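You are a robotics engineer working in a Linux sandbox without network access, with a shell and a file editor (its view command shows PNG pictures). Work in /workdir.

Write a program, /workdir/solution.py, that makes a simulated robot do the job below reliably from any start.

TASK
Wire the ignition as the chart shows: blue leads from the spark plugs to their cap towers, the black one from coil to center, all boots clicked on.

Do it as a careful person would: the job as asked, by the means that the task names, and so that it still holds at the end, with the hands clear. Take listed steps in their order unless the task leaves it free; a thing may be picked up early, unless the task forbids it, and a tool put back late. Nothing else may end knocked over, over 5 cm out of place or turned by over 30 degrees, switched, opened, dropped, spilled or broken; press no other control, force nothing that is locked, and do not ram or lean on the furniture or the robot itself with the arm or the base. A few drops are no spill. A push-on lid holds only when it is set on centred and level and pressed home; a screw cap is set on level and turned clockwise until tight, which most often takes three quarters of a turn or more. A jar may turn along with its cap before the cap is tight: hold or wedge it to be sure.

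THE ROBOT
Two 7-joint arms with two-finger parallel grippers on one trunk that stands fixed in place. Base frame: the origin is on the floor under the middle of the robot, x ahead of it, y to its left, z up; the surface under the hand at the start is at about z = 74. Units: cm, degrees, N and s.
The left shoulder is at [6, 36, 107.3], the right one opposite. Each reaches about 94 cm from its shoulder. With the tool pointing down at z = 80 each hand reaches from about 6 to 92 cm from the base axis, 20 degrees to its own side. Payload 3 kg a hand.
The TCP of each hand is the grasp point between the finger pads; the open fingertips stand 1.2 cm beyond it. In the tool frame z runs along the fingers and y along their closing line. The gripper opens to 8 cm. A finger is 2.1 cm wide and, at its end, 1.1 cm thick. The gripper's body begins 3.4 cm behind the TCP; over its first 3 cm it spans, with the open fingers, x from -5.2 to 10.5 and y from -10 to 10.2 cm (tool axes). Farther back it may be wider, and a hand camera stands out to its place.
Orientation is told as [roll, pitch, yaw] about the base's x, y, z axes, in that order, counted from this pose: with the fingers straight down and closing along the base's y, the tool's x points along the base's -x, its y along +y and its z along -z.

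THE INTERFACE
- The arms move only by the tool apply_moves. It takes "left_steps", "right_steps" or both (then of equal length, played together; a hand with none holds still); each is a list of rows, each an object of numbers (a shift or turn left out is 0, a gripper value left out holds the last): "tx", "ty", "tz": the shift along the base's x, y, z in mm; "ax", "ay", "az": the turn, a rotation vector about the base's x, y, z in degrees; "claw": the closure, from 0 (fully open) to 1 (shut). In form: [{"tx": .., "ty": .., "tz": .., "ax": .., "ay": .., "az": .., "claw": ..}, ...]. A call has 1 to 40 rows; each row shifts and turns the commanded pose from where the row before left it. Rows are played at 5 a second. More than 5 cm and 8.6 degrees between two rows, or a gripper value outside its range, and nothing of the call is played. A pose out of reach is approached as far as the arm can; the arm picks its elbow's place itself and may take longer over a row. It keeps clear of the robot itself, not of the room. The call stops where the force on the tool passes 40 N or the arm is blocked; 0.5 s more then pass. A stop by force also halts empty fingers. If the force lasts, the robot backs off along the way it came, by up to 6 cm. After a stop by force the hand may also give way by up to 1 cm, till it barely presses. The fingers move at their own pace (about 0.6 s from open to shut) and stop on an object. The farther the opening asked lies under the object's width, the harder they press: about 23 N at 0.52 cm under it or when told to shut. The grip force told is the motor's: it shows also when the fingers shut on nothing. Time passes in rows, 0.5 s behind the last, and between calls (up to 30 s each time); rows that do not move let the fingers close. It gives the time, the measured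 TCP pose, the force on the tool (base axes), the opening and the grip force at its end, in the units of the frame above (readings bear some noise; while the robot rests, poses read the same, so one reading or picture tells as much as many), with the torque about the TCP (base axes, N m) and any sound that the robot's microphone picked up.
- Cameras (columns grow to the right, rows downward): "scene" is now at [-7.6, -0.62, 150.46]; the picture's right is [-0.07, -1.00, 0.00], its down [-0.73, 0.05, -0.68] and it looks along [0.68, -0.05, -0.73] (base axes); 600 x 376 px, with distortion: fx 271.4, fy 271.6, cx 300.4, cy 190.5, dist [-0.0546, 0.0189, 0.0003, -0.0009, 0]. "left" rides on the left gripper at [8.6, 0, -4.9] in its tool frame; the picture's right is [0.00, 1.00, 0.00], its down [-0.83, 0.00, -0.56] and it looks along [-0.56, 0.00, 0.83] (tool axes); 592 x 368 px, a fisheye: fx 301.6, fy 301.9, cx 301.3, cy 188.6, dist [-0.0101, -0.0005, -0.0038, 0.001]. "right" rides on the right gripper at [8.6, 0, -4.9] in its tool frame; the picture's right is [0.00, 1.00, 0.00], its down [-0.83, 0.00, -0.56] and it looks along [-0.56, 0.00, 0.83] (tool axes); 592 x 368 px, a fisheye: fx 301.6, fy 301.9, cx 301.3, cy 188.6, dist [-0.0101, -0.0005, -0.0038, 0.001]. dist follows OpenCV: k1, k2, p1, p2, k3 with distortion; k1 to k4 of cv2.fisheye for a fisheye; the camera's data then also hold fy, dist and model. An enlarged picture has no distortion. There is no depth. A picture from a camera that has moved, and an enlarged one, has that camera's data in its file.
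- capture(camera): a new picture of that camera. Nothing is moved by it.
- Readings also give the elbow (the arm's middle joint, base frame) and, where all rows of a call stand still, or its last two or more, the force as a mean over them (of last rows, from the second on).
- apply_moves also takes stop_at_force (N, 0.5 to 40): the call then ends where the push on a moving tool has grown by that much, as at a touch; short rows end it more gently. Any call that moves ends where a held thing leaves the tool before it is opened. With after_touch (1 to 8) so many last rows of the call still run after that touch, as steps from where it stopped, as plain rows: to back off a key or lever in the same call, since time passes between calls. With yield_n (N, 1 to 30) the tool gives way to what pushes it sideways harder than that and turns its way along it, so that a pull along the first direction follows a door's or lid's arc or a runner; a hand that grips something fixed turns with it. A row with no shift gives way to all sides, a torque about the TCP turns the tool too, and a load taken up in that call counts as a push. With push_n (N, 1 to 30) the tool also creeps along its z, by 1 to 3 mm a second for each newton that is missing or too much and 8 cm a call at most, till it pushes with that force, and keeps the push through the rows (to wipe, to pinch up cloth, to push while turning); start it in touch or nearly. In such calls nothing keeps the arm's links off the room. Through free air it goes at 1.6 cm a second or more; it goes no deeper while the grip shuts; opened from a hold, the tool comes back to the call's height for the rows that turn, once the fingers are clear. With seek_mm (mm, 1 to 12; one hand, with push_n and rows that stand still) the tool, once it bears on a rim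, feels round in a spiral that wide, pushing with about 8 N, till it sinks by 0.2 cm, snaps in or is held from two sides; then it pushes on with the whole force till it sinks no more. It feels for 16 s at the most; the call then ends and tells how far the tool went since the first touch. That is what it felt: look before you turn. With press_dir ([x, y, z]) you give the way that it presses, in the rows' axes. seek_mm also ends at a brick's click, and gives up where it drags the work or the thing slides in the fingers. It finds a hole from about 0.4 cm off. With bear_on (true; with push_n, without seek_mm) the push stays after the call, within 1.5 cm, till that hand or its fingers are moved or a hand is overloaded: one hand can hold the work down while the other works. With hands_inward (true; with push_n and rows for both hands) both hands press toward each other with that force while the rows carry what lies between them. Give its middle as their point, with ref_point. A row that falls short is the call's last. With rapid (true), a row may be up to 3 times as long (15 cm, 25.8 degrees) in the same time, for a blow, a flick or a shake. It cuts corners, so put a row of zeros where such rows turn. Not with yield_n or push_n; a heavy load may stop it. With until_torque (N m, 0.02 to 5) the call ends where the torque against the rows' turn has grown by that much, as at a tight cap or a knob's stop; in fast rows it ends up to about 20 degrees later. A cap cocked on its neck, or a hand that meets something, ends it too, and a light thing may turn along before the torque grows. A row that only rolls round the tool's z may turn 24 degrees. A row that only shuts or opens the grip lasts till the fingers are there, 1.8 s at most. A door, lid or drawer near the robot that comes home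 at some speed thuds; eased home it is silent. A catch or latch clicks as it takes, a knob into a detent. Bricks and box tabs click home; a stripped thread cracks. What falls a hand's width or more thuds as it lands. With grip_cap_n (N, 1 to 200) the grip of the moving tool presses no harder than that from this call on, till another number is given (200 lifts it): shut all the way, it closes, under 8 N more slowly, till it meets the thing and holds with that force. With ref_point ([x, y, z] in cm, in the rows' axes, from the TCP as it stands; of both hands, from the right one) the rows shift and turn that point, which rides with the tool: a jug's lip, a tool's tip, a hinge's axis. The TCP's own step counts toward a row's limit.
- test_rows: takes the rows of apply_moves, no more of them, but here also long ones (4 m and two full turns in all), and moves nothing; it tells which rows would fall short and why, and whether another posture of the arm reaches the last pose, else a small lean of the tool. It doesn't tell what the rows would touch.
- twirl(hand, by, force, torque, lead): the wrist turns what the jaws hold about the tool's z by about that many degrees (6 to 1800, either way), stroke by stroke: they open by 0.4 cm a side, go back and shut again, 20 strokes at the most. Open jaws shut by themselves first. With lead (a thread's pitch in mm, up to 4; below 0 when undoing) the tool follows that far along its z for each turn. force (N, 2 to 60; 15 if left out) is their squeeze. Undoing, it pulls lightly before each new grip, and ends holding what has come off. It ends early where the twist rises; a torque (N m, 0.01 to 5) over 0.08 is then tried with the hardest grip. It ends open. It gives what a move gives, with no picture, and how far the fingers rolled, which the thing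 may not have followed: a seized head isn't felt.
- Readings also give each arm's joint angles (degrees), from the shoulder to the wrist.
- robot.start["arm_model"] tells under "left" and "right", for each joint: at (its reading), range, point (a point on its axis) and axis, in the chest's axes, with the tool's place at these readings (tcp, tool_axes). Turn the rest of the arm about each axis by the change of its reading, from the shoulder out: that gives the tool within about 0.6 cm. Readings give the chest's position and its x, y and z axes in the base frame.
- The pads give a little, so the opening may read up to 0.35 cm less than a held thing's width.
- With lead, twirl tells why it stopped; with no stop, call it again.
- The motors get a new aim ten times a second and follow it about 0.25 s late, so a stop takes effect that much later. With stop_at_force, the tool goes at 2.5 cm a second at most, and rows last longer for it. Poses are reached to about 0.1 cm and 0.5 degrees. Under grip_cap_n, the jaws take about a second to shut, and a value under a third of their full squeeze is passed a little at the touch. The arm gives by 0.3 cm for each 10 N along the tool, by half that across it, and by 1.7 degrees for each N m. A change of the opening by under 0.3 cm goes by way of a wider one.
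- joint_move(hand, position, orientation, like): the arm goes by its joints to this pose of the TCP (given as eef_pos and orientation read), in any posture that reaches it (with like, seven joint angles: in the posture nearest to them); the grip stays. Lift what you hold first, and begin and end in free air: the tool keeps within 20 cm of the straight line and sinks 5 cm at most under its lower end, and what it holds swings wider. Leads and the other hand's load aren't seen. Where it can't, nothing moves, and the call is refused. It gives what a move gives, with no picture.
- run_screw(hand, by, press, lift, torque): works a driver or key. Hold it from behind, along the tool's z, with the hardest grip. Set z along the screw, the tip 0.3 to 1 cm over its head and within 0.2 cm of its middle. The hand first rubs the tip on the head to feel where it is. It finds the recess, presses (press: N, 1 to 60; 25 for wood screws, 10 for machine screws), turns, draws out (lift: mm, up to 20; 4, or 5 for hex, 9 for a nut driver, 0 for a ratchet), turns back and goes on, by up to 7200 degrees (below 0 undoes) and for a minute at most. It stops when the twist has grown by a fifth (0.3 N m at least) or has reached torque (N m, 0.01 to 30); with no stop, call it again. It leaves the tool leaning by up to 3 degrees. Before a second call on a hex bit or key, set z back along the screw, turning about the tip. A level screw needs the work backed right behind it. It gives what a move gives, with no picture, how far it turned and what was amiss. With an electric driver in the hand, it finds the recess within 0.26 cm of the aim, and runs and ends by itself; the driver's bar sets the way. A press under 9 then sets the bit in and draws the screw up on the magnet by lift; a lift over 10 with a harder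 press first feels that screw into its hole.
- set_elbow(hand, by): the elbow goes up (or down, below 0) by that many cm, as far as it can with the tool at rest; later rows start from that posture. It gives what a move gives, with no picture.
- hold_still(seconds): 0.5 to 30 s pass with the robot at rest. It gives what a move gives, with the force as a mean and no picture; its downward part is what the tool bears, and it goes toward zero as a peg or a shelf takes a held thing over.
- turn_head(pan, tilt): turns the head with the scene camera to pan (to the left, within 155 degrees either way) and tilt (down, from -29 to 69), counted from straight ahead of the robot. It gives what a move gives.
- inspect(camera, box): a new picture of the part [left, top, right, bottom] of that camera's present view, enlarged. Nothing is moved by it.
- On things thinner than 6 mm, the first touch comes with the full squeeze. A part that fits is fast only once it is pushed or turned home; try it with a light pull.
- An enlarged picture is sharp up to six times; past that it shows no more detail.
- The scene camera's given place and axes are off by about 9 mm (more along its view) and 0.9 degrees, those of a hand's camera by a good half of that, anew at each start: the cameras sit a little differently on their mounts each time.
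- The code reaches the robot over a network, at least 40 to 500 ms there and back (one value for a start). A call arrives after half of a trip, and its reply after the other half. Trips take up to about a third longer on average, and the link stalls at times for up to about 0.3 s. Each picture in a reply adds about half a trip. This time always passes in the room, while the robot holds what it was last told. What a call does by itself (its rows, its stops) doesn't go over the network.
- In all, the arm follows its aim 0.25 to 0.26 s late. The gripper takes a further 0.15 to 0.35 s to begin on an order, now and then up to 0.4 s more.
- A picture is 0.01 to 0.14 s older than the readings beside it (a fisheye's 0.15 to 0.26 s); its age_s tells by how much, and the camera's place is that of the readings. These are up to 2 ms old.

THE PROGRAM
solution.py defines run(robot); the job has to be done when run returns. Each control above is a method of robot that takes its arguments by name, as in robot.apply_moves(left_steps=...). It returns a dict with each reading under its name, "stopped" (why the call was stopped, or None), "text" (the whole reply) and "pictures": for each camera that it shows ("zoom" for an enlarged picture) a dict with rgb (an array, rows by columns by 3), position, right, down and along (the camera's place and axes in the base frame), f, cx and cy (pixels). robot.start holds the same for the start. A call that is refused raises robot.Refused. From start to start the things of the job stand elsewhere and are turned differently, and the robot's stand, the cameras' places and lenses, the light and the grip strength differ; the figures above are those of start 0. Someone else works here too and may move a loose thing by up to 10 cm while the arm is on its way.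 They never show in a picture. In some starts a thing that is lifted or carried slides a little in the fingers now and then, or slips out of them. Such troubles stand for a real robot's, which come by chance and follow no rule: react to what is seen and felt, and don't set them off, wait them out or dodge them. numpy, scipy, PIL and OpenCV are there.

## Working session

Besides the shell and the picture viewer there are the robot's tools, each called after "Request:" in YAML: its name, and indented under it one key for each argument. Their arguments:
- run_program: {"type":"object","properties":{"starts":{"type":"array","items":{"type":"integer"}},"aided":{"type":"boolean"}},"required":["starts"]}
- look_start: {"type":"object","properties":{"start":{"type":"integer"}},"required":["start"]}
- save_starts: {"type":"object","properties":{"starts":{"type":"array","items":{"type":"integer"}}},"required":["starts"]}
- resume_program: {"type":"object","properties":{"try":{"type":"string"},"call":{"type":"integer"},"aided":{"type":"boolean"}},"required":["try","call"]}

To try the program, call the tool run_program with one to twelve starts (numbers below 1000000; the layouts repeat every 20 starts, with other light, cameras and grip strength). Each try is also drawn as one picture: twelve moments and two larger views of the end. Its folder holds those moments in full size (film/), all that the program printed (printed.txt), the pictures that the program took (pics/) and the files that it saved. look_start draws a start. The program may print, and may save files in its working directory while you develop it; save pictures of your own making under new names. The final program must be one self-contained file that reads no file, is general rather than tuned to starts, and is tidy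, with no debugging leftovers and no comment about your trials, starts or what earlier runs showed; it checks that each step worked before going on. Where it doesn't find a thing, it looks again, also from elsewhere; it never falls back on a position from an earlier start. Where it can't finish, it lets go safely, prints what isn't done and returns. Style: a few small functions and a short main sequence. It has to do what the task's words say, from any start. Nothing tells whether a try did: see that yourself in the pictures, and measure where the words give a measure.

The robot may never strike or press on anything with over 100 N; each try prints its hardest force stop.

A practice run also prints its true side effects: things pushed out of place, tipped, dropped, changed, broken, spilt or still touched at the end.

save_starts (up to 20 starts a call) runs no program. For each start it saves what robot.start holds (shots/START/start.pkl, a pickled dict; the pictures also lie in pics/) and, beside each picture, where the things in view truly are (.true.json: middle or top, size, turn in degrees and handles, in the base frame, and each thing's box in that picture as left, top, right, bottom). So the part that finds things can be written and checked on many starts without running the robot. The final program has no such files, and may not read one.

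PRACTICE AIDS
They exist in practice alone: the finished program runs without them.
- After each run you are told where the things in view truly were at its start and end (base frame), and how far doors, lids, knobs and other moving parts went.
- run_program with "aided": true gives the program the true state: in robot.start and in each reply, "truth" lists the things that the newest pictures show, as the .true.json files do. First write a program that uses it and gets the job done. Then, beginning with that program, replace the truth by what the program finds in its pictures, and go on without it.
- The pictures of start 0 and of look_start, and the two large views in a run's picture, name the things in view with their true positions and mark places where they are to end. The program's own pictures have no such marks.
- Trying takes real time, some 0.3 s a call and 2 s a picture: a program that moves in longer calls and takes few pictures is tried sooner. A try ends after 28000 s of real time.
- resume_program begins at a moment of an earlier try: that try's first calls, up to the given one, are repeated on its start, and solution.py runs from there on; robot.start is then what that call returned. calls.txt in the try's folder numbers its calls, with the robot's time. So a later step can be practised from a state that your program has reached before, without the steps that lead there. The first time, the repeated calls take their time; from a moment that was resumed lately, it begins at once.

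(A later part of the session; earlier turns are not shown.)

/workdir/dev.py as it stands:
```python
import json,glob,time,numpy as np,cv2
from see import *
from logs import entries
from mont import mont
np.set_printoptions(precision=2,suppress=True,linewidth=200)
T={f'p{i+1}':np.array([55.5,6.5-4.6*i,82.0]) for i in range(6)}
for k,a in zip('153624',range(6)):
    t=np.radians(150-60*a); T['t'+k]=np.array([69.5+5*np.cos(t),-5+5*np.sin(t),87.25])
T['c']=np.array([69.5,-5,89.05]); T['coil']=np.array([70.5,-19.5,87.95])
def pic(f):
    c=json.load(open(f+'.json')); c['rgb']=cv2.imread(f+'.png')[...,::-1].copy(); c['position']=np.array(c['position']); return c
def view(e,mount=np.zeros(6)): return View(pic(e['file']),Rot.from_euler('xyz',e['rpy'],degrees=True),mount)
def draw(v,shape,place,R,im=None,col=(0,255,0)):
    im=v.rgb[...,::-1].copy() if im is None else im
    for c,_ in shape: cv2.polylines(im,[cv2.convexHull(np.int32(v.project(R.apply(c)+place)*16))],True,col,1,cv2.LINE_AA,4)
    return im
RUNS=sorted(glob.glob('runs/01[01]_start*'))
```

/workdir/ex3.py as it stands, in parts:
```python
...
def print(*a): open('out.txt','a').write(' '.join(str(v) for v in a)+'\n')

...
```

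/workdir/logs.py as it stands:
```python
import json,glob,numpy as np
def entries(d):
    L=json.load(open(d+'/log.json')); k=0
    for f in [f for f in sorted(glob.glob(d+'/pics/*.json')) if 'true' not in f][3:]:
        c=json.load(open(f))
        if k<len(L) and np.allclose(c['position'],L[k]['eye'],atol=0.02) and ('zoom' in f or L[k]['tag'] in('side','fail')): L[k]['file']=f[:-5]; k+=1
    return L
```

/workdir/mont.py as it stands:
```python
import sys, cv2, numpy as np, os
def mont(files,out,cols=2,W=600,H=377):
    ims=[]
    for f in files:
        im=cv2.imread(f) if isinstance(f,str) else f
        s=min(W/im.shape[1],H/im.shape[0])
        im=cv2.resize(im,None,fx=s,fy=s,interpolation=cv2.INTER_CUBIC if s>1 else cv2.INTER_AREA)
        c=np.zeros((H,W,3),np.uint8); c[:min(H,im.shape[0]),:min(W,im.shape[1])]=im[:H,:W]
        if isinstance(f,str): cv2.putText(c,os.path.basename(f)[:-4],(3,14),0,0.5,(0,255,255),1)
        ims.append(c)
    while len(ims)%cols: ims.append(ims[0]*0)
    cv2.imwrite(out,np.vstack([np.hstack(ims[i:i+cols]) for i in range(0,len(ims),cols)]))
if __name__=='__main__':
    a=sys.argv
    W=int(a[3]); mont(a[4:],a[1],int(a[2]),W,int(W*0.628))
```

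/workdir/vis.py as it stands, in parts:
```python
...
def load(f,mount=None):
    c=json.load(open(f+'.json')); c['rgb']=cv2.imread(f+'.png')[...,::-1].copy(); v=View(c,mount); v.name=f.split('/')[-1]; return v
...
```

View /workdir/v/a.png

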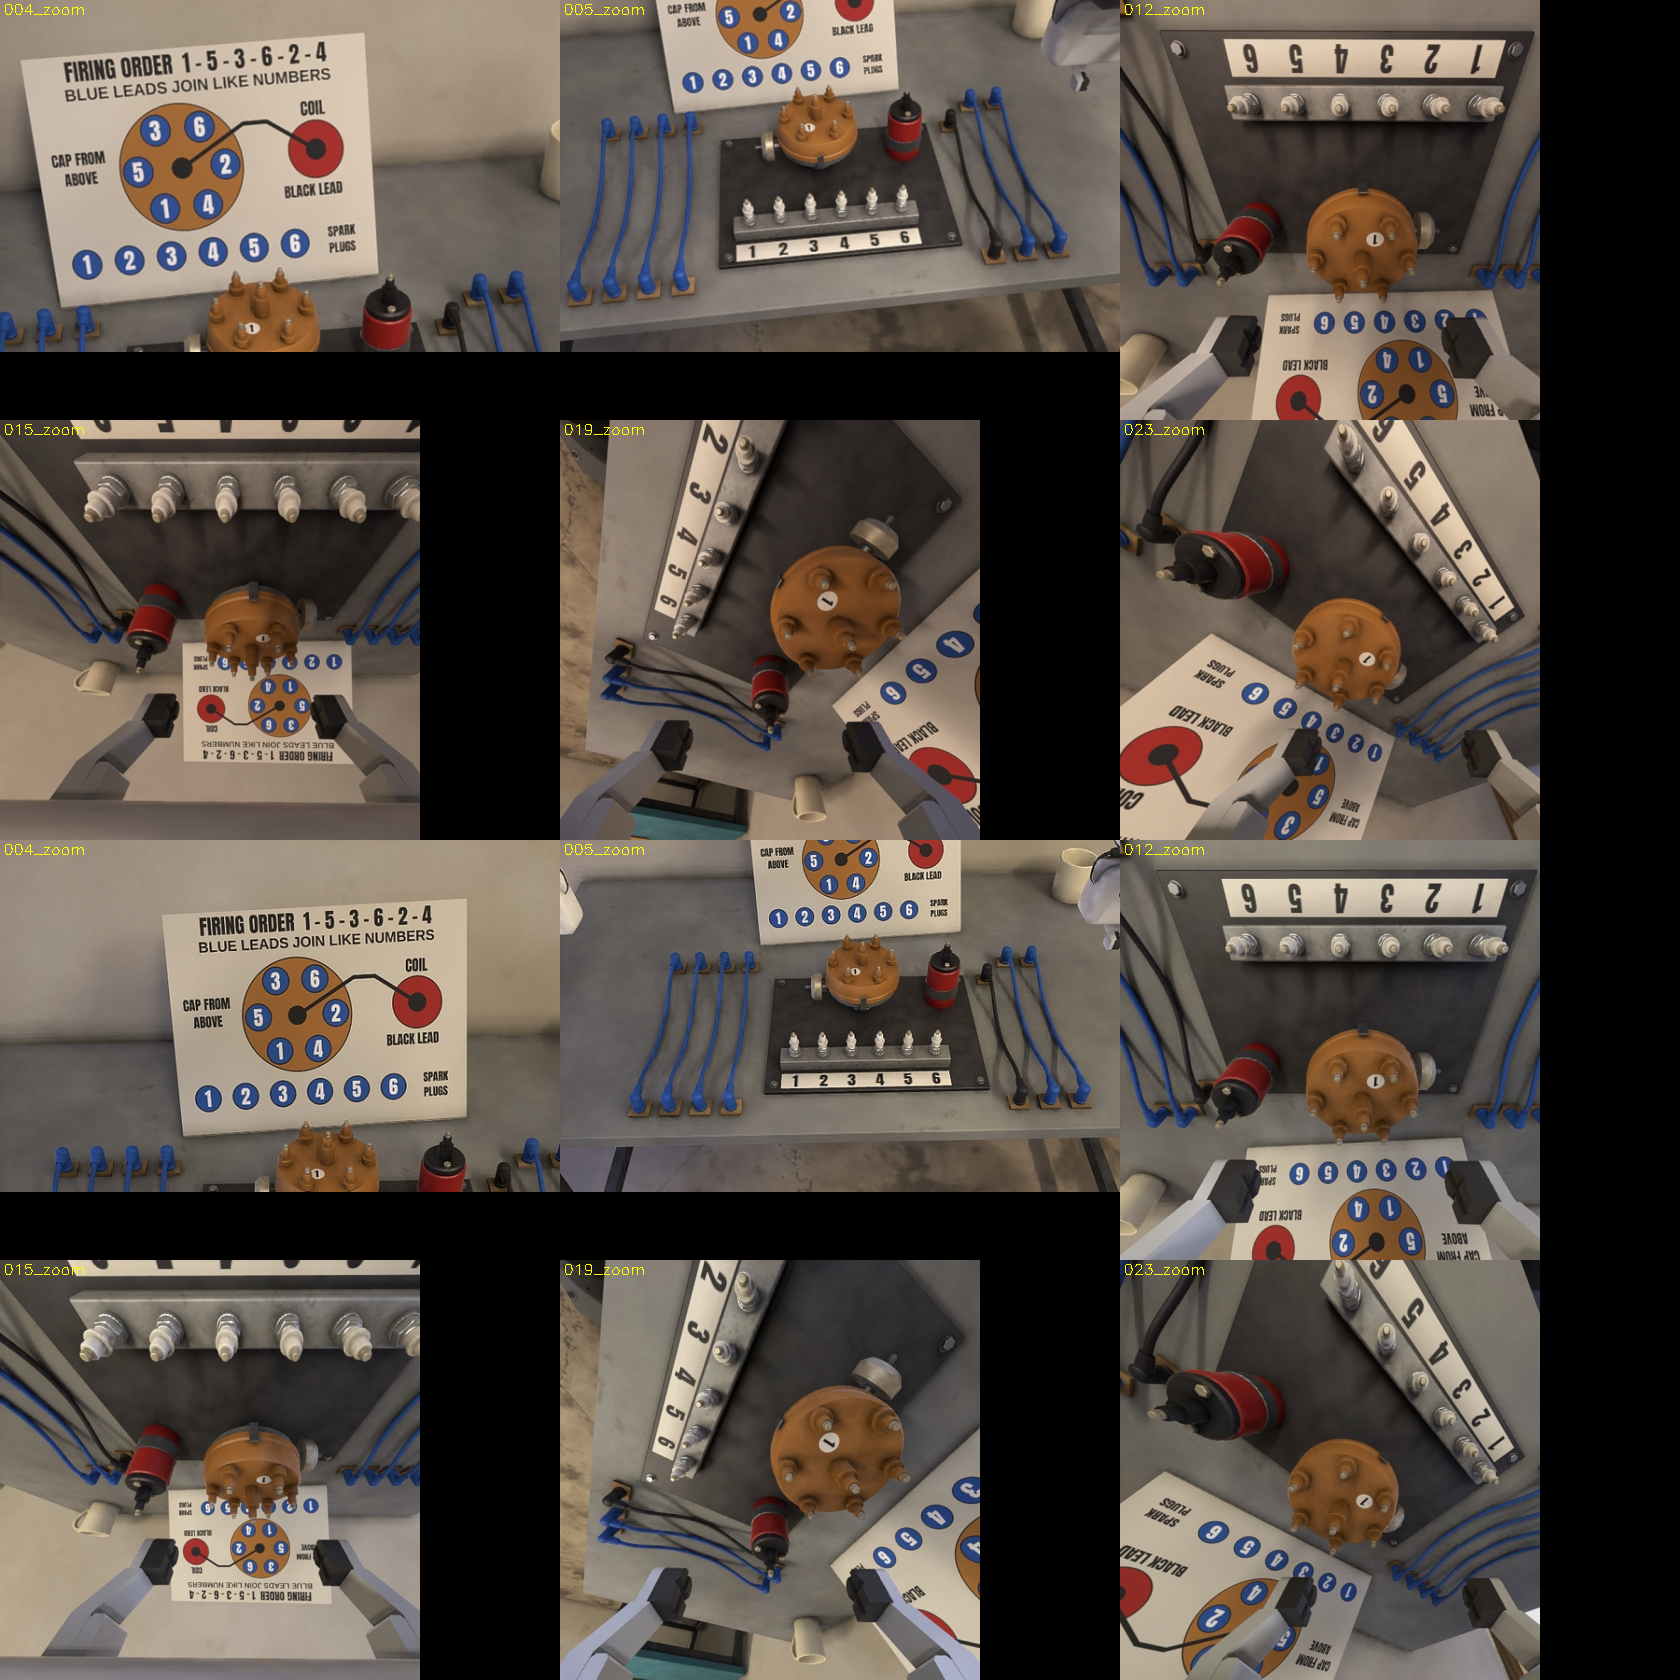

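```bash
cd /workdir && cat > see.py <<'E'
import cv2
import numpy as np
from scipy.optimize import least_squares, linear_sum_assignment, minimize
from scipy.spatial.transform import Rotation as Rot

X, Y, Z = np.eye(3)
TABLE = 74


class Trouble(Exception):
    """A step that did not work."""


def turn(yaw=0, pitch=0, roll=0):
    return Rot.from_euler('xyz', [roll, pitch, yaw], degrees=True)


def bearing(vector):
    return np.degrees(np.arctan2(vector[1], vector[0]))


def lathe(*profile):
    """Points on a convex body of revolution, from (height, radius) pairs."""
    a = np.linspace(0, 2 * np.pi, 32, endpoint=False)
    return np.vstack([np.c_[r * np.cos(a), r * np.sin(a), h + 0 * a] for h, r in profile])


def repeat(shape, offsets):
    return [(cloud + offset, shade) for offset in offsets for cloud, shade in shape]


BOOT = [(lathe((0, .98), (.3, .98)), 220),
        (lathe((.3, .9), (2.6, .9), (2.9, .86), (3.2, .65), (3.38, .3)), 220),
        (lathe((0, .7), (.8, .7), (2.2, .5), (2.3, .38))[:, ::-1] + 2.6 * Z, 220)]
STUD = [(lathe((-1.9, .5), (-.82, .5), (-.7, .42)), 20), (lathe((-.7, .3), (-.27, .315), (0, .22)), 220)]
PLUG = [(lathe((-2.15, .75), (-1.9, .75)), 220)] + STUD
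TOWER = [(lathe((-2.6, .89), (-1.98, .89), (-1.9, .82)), 220)] + STUD
RING = [turn(-60 * i).apply(5 * X) for i in range(6)] + [1.8 * Z]
ROW = [4.6 * (2.5 - i) * Y for i in range(6)]
CAP = [(lathe((-6.5, 6.6), (-4, 6.4)), 20)] + repeat(TOWER, RING)
COIL = [(lathe((-13, 2.4), (-3.8, 2.4)), 20)] + TOWER
PLUGS = repeat(PLUG, ROW)


def edges(image):
    """Edge directions, doubled so that it does not matter which side is the brighter."""
    down, right = np.gradient(cv2.GaussianBlur(np.log(np.float32(image) + 25), (0, 0), 1), axis=(0, 1))
    slope = np.atleast_3d(right + 1j * down)
    size = np.linalg.norm(slope, axis=2)
    field = (slope ** 2).sum(2) / (size + 1e-4) / (size + .05)
    return np.float32(np.dstack([field.real, field.imag]))


class View:
    def __init__(self, picture, tool=turn(), mount=np.zeros(6)):
        self.picture, self.tool, self.rgb = picture, tool, picture['rgb']
        self.f, self.centre = picture['f'], np.array([picture['cx'], picture['cy']])
        self.edges = edges(self.rgb)
        self.correct(mount)

    def correct(self, mount):
        self.mount = mount
        given = np.array([self.picture[k] for k in ('right', 'down', 'along')])
        self.axes = Rot.from_rotvec(self.tool.apply(mount[3:]), degrees=True).apply(given)
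        self.eye = self.picture['position'] + self.tool.apply(mount[:3])

    def project(self, points):
        seen = (points - self.eye) @ self.axes.T
        return seen[..., :2] / np.maximum(seen[..., 2:], .1) * self.f + self.centre

    def ray(self, pixel):
        ray = np.r_[(pixel - self.centre) / self.f, 1] @ self.axes
        return ray / np.linalg.norm(ray)

    def onto(self, pixel, height):
        ray = self.ray(pixel)
        return self.eye + ray * (height - self.eye[2]) / ray[2]

    def scale(self, point):
        return self.f / np.linalg.norm(point - self.eye)

    def mask(self, colour):
        r, g, b = np.float32(cv2.GaussianBlur(self.rgb, (0, 0), .8)).transpose(2, 0, 1) + 3
        return np.uint8({'blue': (b > 1.5 * r) & (b > 1.2 * g),
                         'orange': (r > 1.9 * b) & (r < 2 * g) & (r > 1.3 * g),
                         'red': (r > 2.2 * g) & (r > 2 * b),
                         'white': b > .6 * np.percentile(b, 99.5),
                         'black': np.maximum(r, b) < .55 * np.median(g)}[colour])

    def blobs(self, colour, radius, height):
        """Places at that height where the colour covers a disc of that radius, the nearest first."""
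        depth = cv2.distanceTransform(self.mask(colour), cv2.DIST_L2, 5)
        thick = depth > radius * self.scale(self.onto(self.centre, height))
        return sorted((self.onto(c, height) for c in cv2.connectedComponentsWithStats(np.uint8(thick))[3][1:]), key=lambda p: p[0])

    def match(self, shape, place, turned, reach):
        parts = [self.project(turned.apply(cloud) + place) for cloud, _ in shape]
        corner = np.floor(np.vstack(parts).min(0)) - 5
        size = np.int32(np.vstack(parts).max(0) - corner + 6)
        if size.max() > 900:
            return 0, place
        drawn = np.zeros(size[::-1], np.uint8)
        for pixels, (_, shade) in zip(parts, shape):
            cv2.fillConvexPoly(drawn, cv2.convexHull(np.int32((pixels - corner) * 16)), shade, cv2.LINE_AA, 4)
        pattern, pad = edges(drawn), int(reach * self.scale(place)) + 2
        window = cv2.warpAffine(self.edges, np.c_[np.eye(2), pad - corner], size + 2 * pad)
        scores = cv2.matchTemplate(window, pattern, cv2.TM_CCORR) / np.linalg.norm(pattern, axis=2).sum()
        _, best, _, (u, v) = cv2.minMaxLoc(scores[1:-1, 1:-1])
        fine = [(a - c) / (2 * min(a - 2 * b + c, -1e-9)) for a, b, c in (scores[v + 1, u:u + 3], scores[v:v + 3, u + 1])]
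        pixel = self.project(place) + [u, v] + np.clip(fine, -1, 1) + 1 - pad
        return best, self.eye + self.ray(pixel) * np.linalg.norm(place - self.eye)

    def search(self, shape, place, turns, reach):
        score, place, turned = max(((*self.match(shape, place, t, reach), t) for t in turns), key=lambda m: m[0])
        return score, place, turned
E
cat > t3.py <<'E'
from dev import *
ims=[]
for r in RUNS:
    v=View(pic(r+'/pics/005_zoom'))
    o=v.blobs('orange',2.5,TABLE+9); c=v.blobs('red',1,TABLE+8)
    t=time.time()
    cap=v.search(CAP,o[0]+4.2*Z,[turn(a) for a in range(0,60,4)],3)
    coil=v.search(COIL,c[0]+6*Z,[turn()],3)
    row=v.search(PLUGS,o[0]-14*X-Z,[turn(a) for a in range(-30,31,2)],10)
    print(r,len(o),len(c),*[f'{s:.2f} {p} {bearing(R.apply(X)):.0f} |' for s,p,R in (cap,coil,row)],round(time.time()-t,1))
    im=None
    for sh,(s,p,R) in ((CAP,cap),(COIL,coil),(PLUGS,row)): im=draw(v,sh,p,R,im)
    for col,k in (('blue',(0,255,255)),('black',(0,0,255))):
        for b in v.blobs(col,.6,TABLE+2.5): cv2.circle(im,np.int32(v.project(b)),3,k,-1)
    ims.append(im)
mont(ims[:9],'v/a.png',3,600,377)
E
python3 t3.py
```

```text
runs/010_start1 1 1 0.15 [64.   -4.48 89.12] 28 | 0.41 [ 64.95 -18.32  89.31] 0 | 0.18 [49.26 -4.91 82.78] -4 | 1.1Traceback (most recent call last):
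  File "/workdir/t3.py", line 7, in <module>
    cap=v.search(CAP,o[0]+4.2*Z,[turn(a) for a in range(0,60,4)],3)
                     ~^^^
IndexError: list index out of range
```

View /workdir/v/a.png

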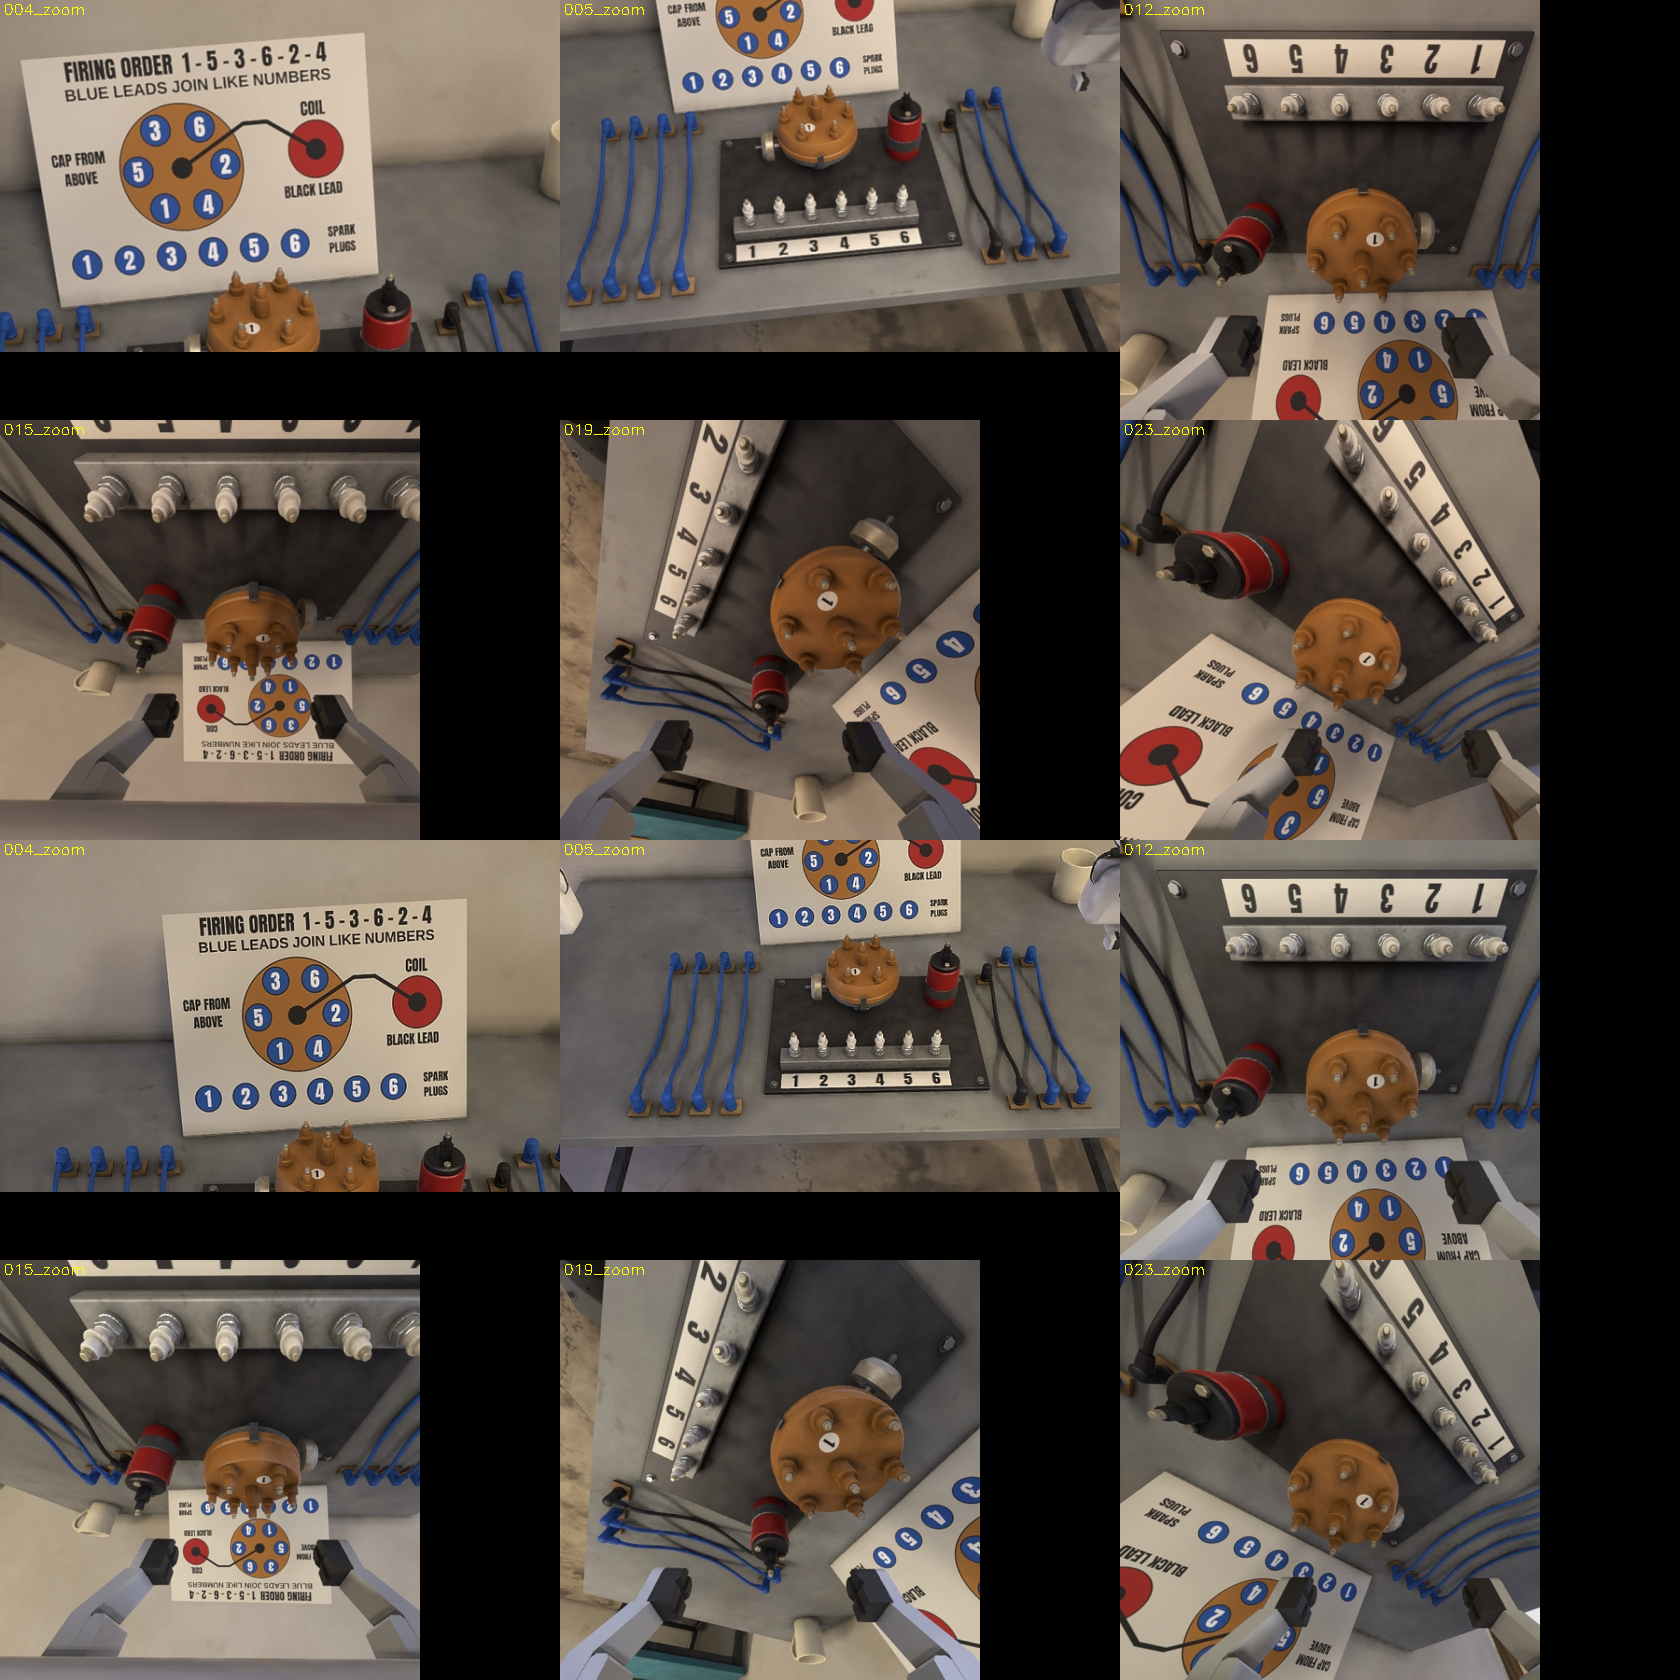

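```bash
cd /workdir && cat > t4.py <<'E'
from dev import *
import pickle
ims=[]
for s in range(20):
    S=pickle.load(open(f'shots/{s}/start.pkl','rb')); v=View(S['pictures']['scene'])
    r,g,b=np.float32(v.rgb).transpose(2,0,1)+3
    def col(P,w,sel):
        u,t=np.int32(v.project(np.array(P))); p=np.float32(v.rgb[t-w:t+w+1,u-w:u+w+1]).reshape(-1,3)+3
        k=np.argsort(-sel(p))[:max(4,len(p)//6)]; m=np.median(p[k],0); return f'{m.astype(int)} rg{m[0]/m[1]:.2f} rb{m[0]/m[2]:.2f}'
    print(s,'cap',col([69.5,-5,84],16,lambda p:p[:,0]-p[:,2]),'coil',col([70.5,-19.5,81],10,lambda p:p[:,0]-p[:,1]),'blue',col([47,24,76],10,lambda p:p[:,2]-p[:,0]),'table',col([60,42,74],3,lambda p:p[:,0]*0), 'blk',col([48,-29,76],6,lambda p:-p[:,0]))
for r in RUNS:
    v=View(pic(r+'/pics/005_zoom')); im=None
    im=draw(v,CAP,np.array([69.5,-5,87.25]),turn(30)); im=draw(v,COIL,T['coil'],turn(),im); im=draw(v,PLUGS,np.array([55.5,-5,82]),turn(),im)
    im[v.mask('orange')>0]//=2
    ims.append(im)
mont(ims[:6],'v/a.png',3,600,377)
E
python3 t4.py
```

```text
0 cap [142  94  49] rg1.51 rb2.90 coil [111  28  26] rg3.96 rb4.27 blue [ 43  68 123] rg0.63 rb0.35 table [94 94 97] rg1.01 rb0.97 blk [36 33 36] rg1.07 rb1.00
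1 cap [152  99  49] rg1.54 rb3.10 coil [100  33  29] rg3.03 rb3.45 blue [ 51  84 146] rg0.61 rb0.35 table [103 103 103] rg1.00 rb1.00 blk [42 41 42] rg1.02 rb1.00
2 cap [151 102  54] rg1.48 rb2.80 coil [103  30  29] rg3.43 rb3.55 blue [ 51  75 129] rg0.68 rb0.40 table [109 112 125] rg0.97 rb0.87 blk [39 37 41] rg1.04 rb0.95
3 cap [159 106  54] rg1.50 rb2.94 coil [127  35  31] rg3.63 rb4.10 blue [ 47  74 131] rg0.64 rb0.36 table [ 94  95 100] rg0.99 rb0.94 blk [41 36 36] rg1.14 rb1.12
4 cap [166 107  54] rg1.55 rb3.07 coil [112  29  25] rg3.86 rb4.48 blue [ 50  71 119] rg0.70 rb0.42 table [102  96  94] rg1.06 rb1.09 blk [35 28 27] rg1.25 rb1.31
5 cap [188 123  62] rg1.53 rb3.03 coil [129  34  30] rg3.79 rb4.30 blue [ 55  83 145] rg0.66 rb0.38 table [105 102 105] rg1.02 rb1.00 blk [44 39 39] rg1.13 rb1.13
6 cap [139  92  44] rg1.51 rb3.16 coil [88 24 21] rg3.67 rb4.19 blue [49 67 95] rg0.73 rb0.52 table [87 86 81] rg1.01 rb1.08 blk [35 32 26] rg1.09 rb1.32
7 cap [143  91  46] rg1.57 rb3.11 coil [103  27  23] rg3.81 rb4.48 blue [ 47  67 108] rg0.70 rb0.44 table [86 85 87] rg1.02 rb0.99 blk [34 29 29] rg1.15 rb1.17
8 cap [147 106  59] rg1.39 rb2.49 coil [108  31  30] rg3.48 rb3.60 blue [ 41  73 133] rg0.56 rb0.31 table [77 82 86] rg0.94 rb0.90 blk [31 32 35] rg0.97 rb0.89
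9 cap [127  86  49] rg1.48 rb2.59 coil [100  26  27] rg3.85 rb3.70 blue [ 40  64 124] rg0.62 rb0.32 table [82 85 98] rg0.96 rb0.83 blk [30 27 32] rg1.11 rb0.92
10 cap [170 113  58] rg1.50 rb2.93 coil [114  31  28] rg3.68 rb4.07 blue [ 49  72 123] rg0.68 rb0.40 table [98 96 93] rg1.02 rb1.06 blk [34 30 27] rg1.11 rb1.26
11 cap [141  93  47] rg1.52 rb3.00 coil [102  26  26] rg3.92 rb3.92 blue [ 41  70 130] rg0.59 rb0.32 table [ 88  90 100] rg0.98 rb0.88 blk [29 28 29] rg1.04 rb1.00
12 cap [146  95  48] rg1.54 rb3.04 coil [98 24 21] rg4.08 rb4.67 blue [ 38  63 116] rg0.60 rb0.33 table [90 88 87] rg1.03 rb1.04 blk [27 24 23] rg1.12 rb1.15
13 cap [129  90  50] rg1.43 rb2.58 coil [95 26 26] rg3.65 rb3.65 blue [ 41  68 128] rg0.60 rb0.32 table [ 89  95 108] rg0.94 rb0.82 blk [30 41 84] rg0.73 rb0.36
14 cap [157 103  51] rg1.52 rb3.08 coil [115  29  25] rg3.97 rb4.60 blue [ 52  81 140] rg0.64 rb0.37 table [107 109 112] rg0.99 rb0.96 blk [41 40 41] rg1.02 rb1.00
15 cap [169 110  53] rg1.54 rb3.19 coil [121  32  25] rg3.78 rb4.84 blue [ 54  76 114] rg0.71 rb0.47 table [108 105  99] rg1.03 rb1.09 blk [37 31 28] rg1.17 rb1.30
16 cap [166 105  54] rg1.58 rb3.07 coil [113  27  23] rg4.19 rb4.91 blue [ 45  67 116] rg0.67 rb0.39 table [86 82 85] rg1.05 rb1.01 blk [28 23 22] rg1.22 rb1.24
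17 cap [180 117  58] rg1.54 rb3.10 coil [124  33  28] rg3.76 rb4.43 blue [ 62  81 122] rg0.77 rb0.51 table [107 102  98] rg1.05 rb1.09 blk [45 40 34] rg1.12 rb1.34
18 cap [132  87  43] rg1.52 rb3.07 coil [101  27  23] rg3.74 rb4.39 blue [ 45  70 121] rg0.64 rb0.37 table [86 84 83] rg1.02 rb1.03 blk [31 27 26] rg1.13 rb1.19
19 cap [151  91  42] rg1.66 rb3.60 coil [118  28  21] rg4.21 rb5.62 blue [44 60 94] rg0.73 rb0.47 table [75 67 64] rg1.11 rb1.17 blk [40 32 27] rg1.23 rb1.45
```

View /workdir/v/a.png

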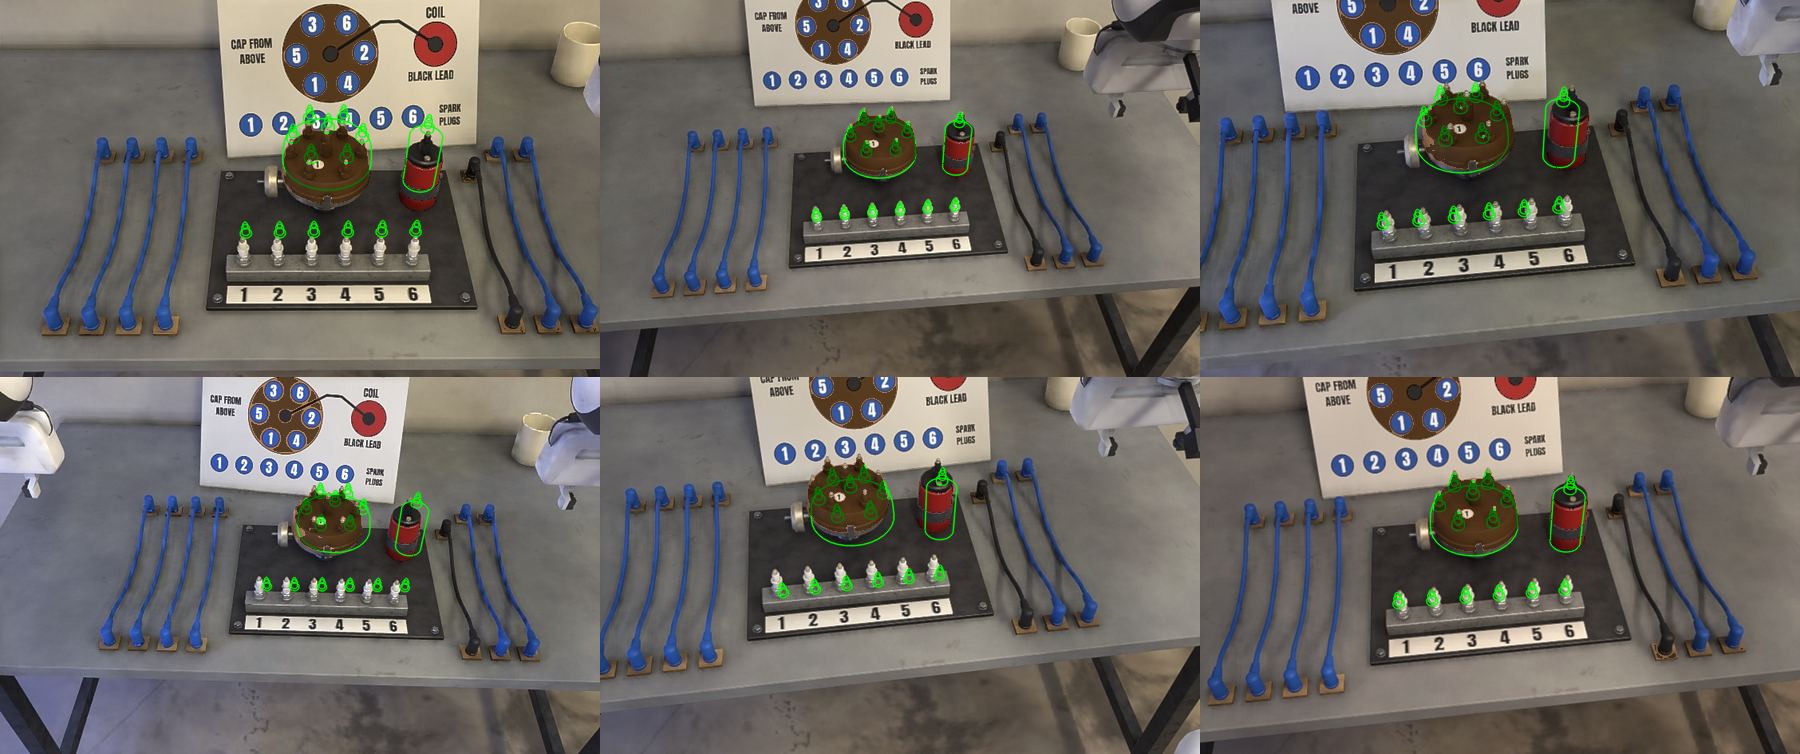

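```bash
cd /workdir && python3 - <<'E'
s=open('see.py').read()
a=s.index("    def blobs("); b=s.index("    def match(")
s=s[:a]+'''    def blobs(self, colour, size, height):
        """Places at that height where the colour is thick for its size, the nearest to the robot first."""
        share = cv2.GaussianBlur(np.float32(self.mask(colour)), (0, 0), size * self.scale(self.onto(self.centre, height)))
        centres = cv2.connectedComponentsWithStats(np.uint8(share > .72))[3][1:]
        return sorted((self.onto(c, height) for c in centres), key=lambda p: p[0])

'''+s[b:]
s+='''

def adjust(views, parts, reach):
    """Finds the parts in all views, then solves for their places and the cameras' mounts together."""
    seen = []
    for view in views:
        for i, (shape, place, turned) in enumerate(parts):
            if view.shows(place):
                score, found = view.match(shape, place, turned, reach)
                seen.append((view, i, view.project(found), score))
    cameras = sorted({view.camera for view in views})
    places = np.array([place for _, place, _ in parts])

    def misfit(x):
        mounts = dict(zip(cameras, x[places.size:].reshape(-1, 6)))
        for view in views:
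            view.correct(mounts[view.camera])
        moved = places + x[:places.size].reshape(-1, 3)
        return np.concatenate([(view.project(moved[i]) - pixel) / view.scale(moved[i]) * score / (.03 * reach)
                               for view, i, pixel, score in seen] + [x / 2])

    x = least_squares(misfit, np.concatenate([0 * places.ravel()] + [[v.mount for v in views if v.camera == c][0] for c in cameras]), loss='soft_l1').x
    r = misfit(x)
    return places + x[:places.size].reshape(-1, 3), seen, r[:2*len(seen)].reshape(-1,2)
'''
s=s.replace("    def mask(self","""    def shows(self, point):
        return (abs(self.project(point) / self.rgb.shape[1::-1] - .5) < .45).all()

    def mask(self""")
open('see.py','w').write(s)
E
cat > t3.py <<'E'
from dev import *
import pickle,sys
ims=[]; MOUNT={}
for r in RUNS:
    L=[e for e in entries(r) if e['tag']=='survey']; V=[view(e) for e in L]
    for v,e in zip(V,L): v.camera=e['hand']
    sc=View(pic(r+'/pics/005_zoom')); sc.camera='scene'
    print(r,'scene',np.array(sc.blobs('orange',3,TABLE+9)).ravel())
    v=V[0]
    o=v.blobs('orange',3,TABLE+9); c=v.blobs('red',.8,TABLE+8)
    t=time.time()
    cap=v.search(CAP,o[0]+4.2*Z,[turn(a) for a in range(0,60,3)],3)
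    coil=v.search(COIL,c[0]+6*Z,[turn()],3)
    row=v.search(PLUGS,o[0]-14*X-Z,[turn(a) for a in range(-20,21,2)],8)
    print('  ',len(o),len(c),*[f'{s:.2f} {p} {bearing(R.apply(X)):.0f} |' for s,p,R in (cap,coil,row)],round(time.time()-t,1))
    im=None
    for sh,(s,p,R) in ((CAP,cap),(COIL,coil),(PLUGS,row)): im=draw(v,sh,p,R,im)
    ims.append(im)
mont(ims[:6],'v/a.png',3,592,592)
E
python3 t3.py
```

```text
runs/010_start1 scene [65.48 -4.9  83.  ]
   1 2 0.31 [69.54 -4.77 87.79] 30 | 0.34 [ 69.53 -18.45  89.48] 0 | 0.22 [55.33 -4.83 82.05] 0 | 1.6
runs/011_start10 scene [69.11 -5.33 83.  ]
   1 2 0.20 [69.05 -5.32 87.85] 30 | 0.37 [ 68.88 -18.49  89.12] 0 | 0.14 [51.9  -9.42 82.3 ] 0 | 1.7
runs/011_start11 scene [69.04 -6.28 83.  ]
   1 3 0.24 [68.71 -4.06 87.83] 30 | 0.37 [ 68.29 -17.18  89.08] 0 | 0.17 [55.08 -4.22 82.09] 0 | 1.6
runs/011_start2 scene []
   1 3 0.29 [69.67 -5.2  87.74] 30 | 0.32 [ 69.35 -18.83  89.49] 0 | 0.27 [55.61 -5.15 82.06] 0 | 1.5
runs/011_start3 scene [71.56 -4.63 83.  ]
   1 3 0.30 [69.22 -5.05 87.81] 30 | 0.34 [ 68.87 -18.33  89.14] 0 | 0.28 [55.36 -5.05 82.07] 0 | 1.7
runs/011_start4 scene [69.36 -5.38 83.  ]
   1 3 0.24 [69.18 -5.04 87.85] 30 | 0.35 [ 68.68 -18.14  89.04] 0 | 0.20 [55.41 -4.94 82.07] 0 | 1.6
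runs/011_start5 scene [68.78 -5.43 83.  ]
   1 2 0.25 [69.55 -4.93 87.88] 30 | 0.38 [ 68.97 -18.02  89.11] 0 | 0.22 [55.84 -4.95 82.1 ] 0 | 1.6
runs/011_start6 scene [69.48 -7.96 83.  ]
   1 2 0.22 [68.4  -4.93 87.89] 30 | 0.36 [ 67.84 -17.9   89.02] 0 | 0.15 [54.51 -5.05 82.04] -2 | 1.9
runs/011_start7 scene [69.85 -7.   83.  ]
   1 2 0.29 [69.43 -4.84 87.82] 30 | 0.33 [ 69.02 -18.19  89.19] 0 | 0.31 [55.49 -4.8  82.07] 0 | 1.6
runs/011_start8 scene [70.66 -2.6  83.  ]
   1 2 0.28 [68.74 -4.61 87.81] 30 | 0.33 [ 68.44 -17.83  89.02] 0 | 0.25 [54.85 -4.67 82.04] 0 | 1.7
runs/011_start9 scene []
   1 3 0.26 [69.44 -4.12 87.84] 30 | 0.35 [ 68.93 -17.3   89.1 ] 0 | 0.20 [55.74 -4.18 82.11] 0 | 1.6
```

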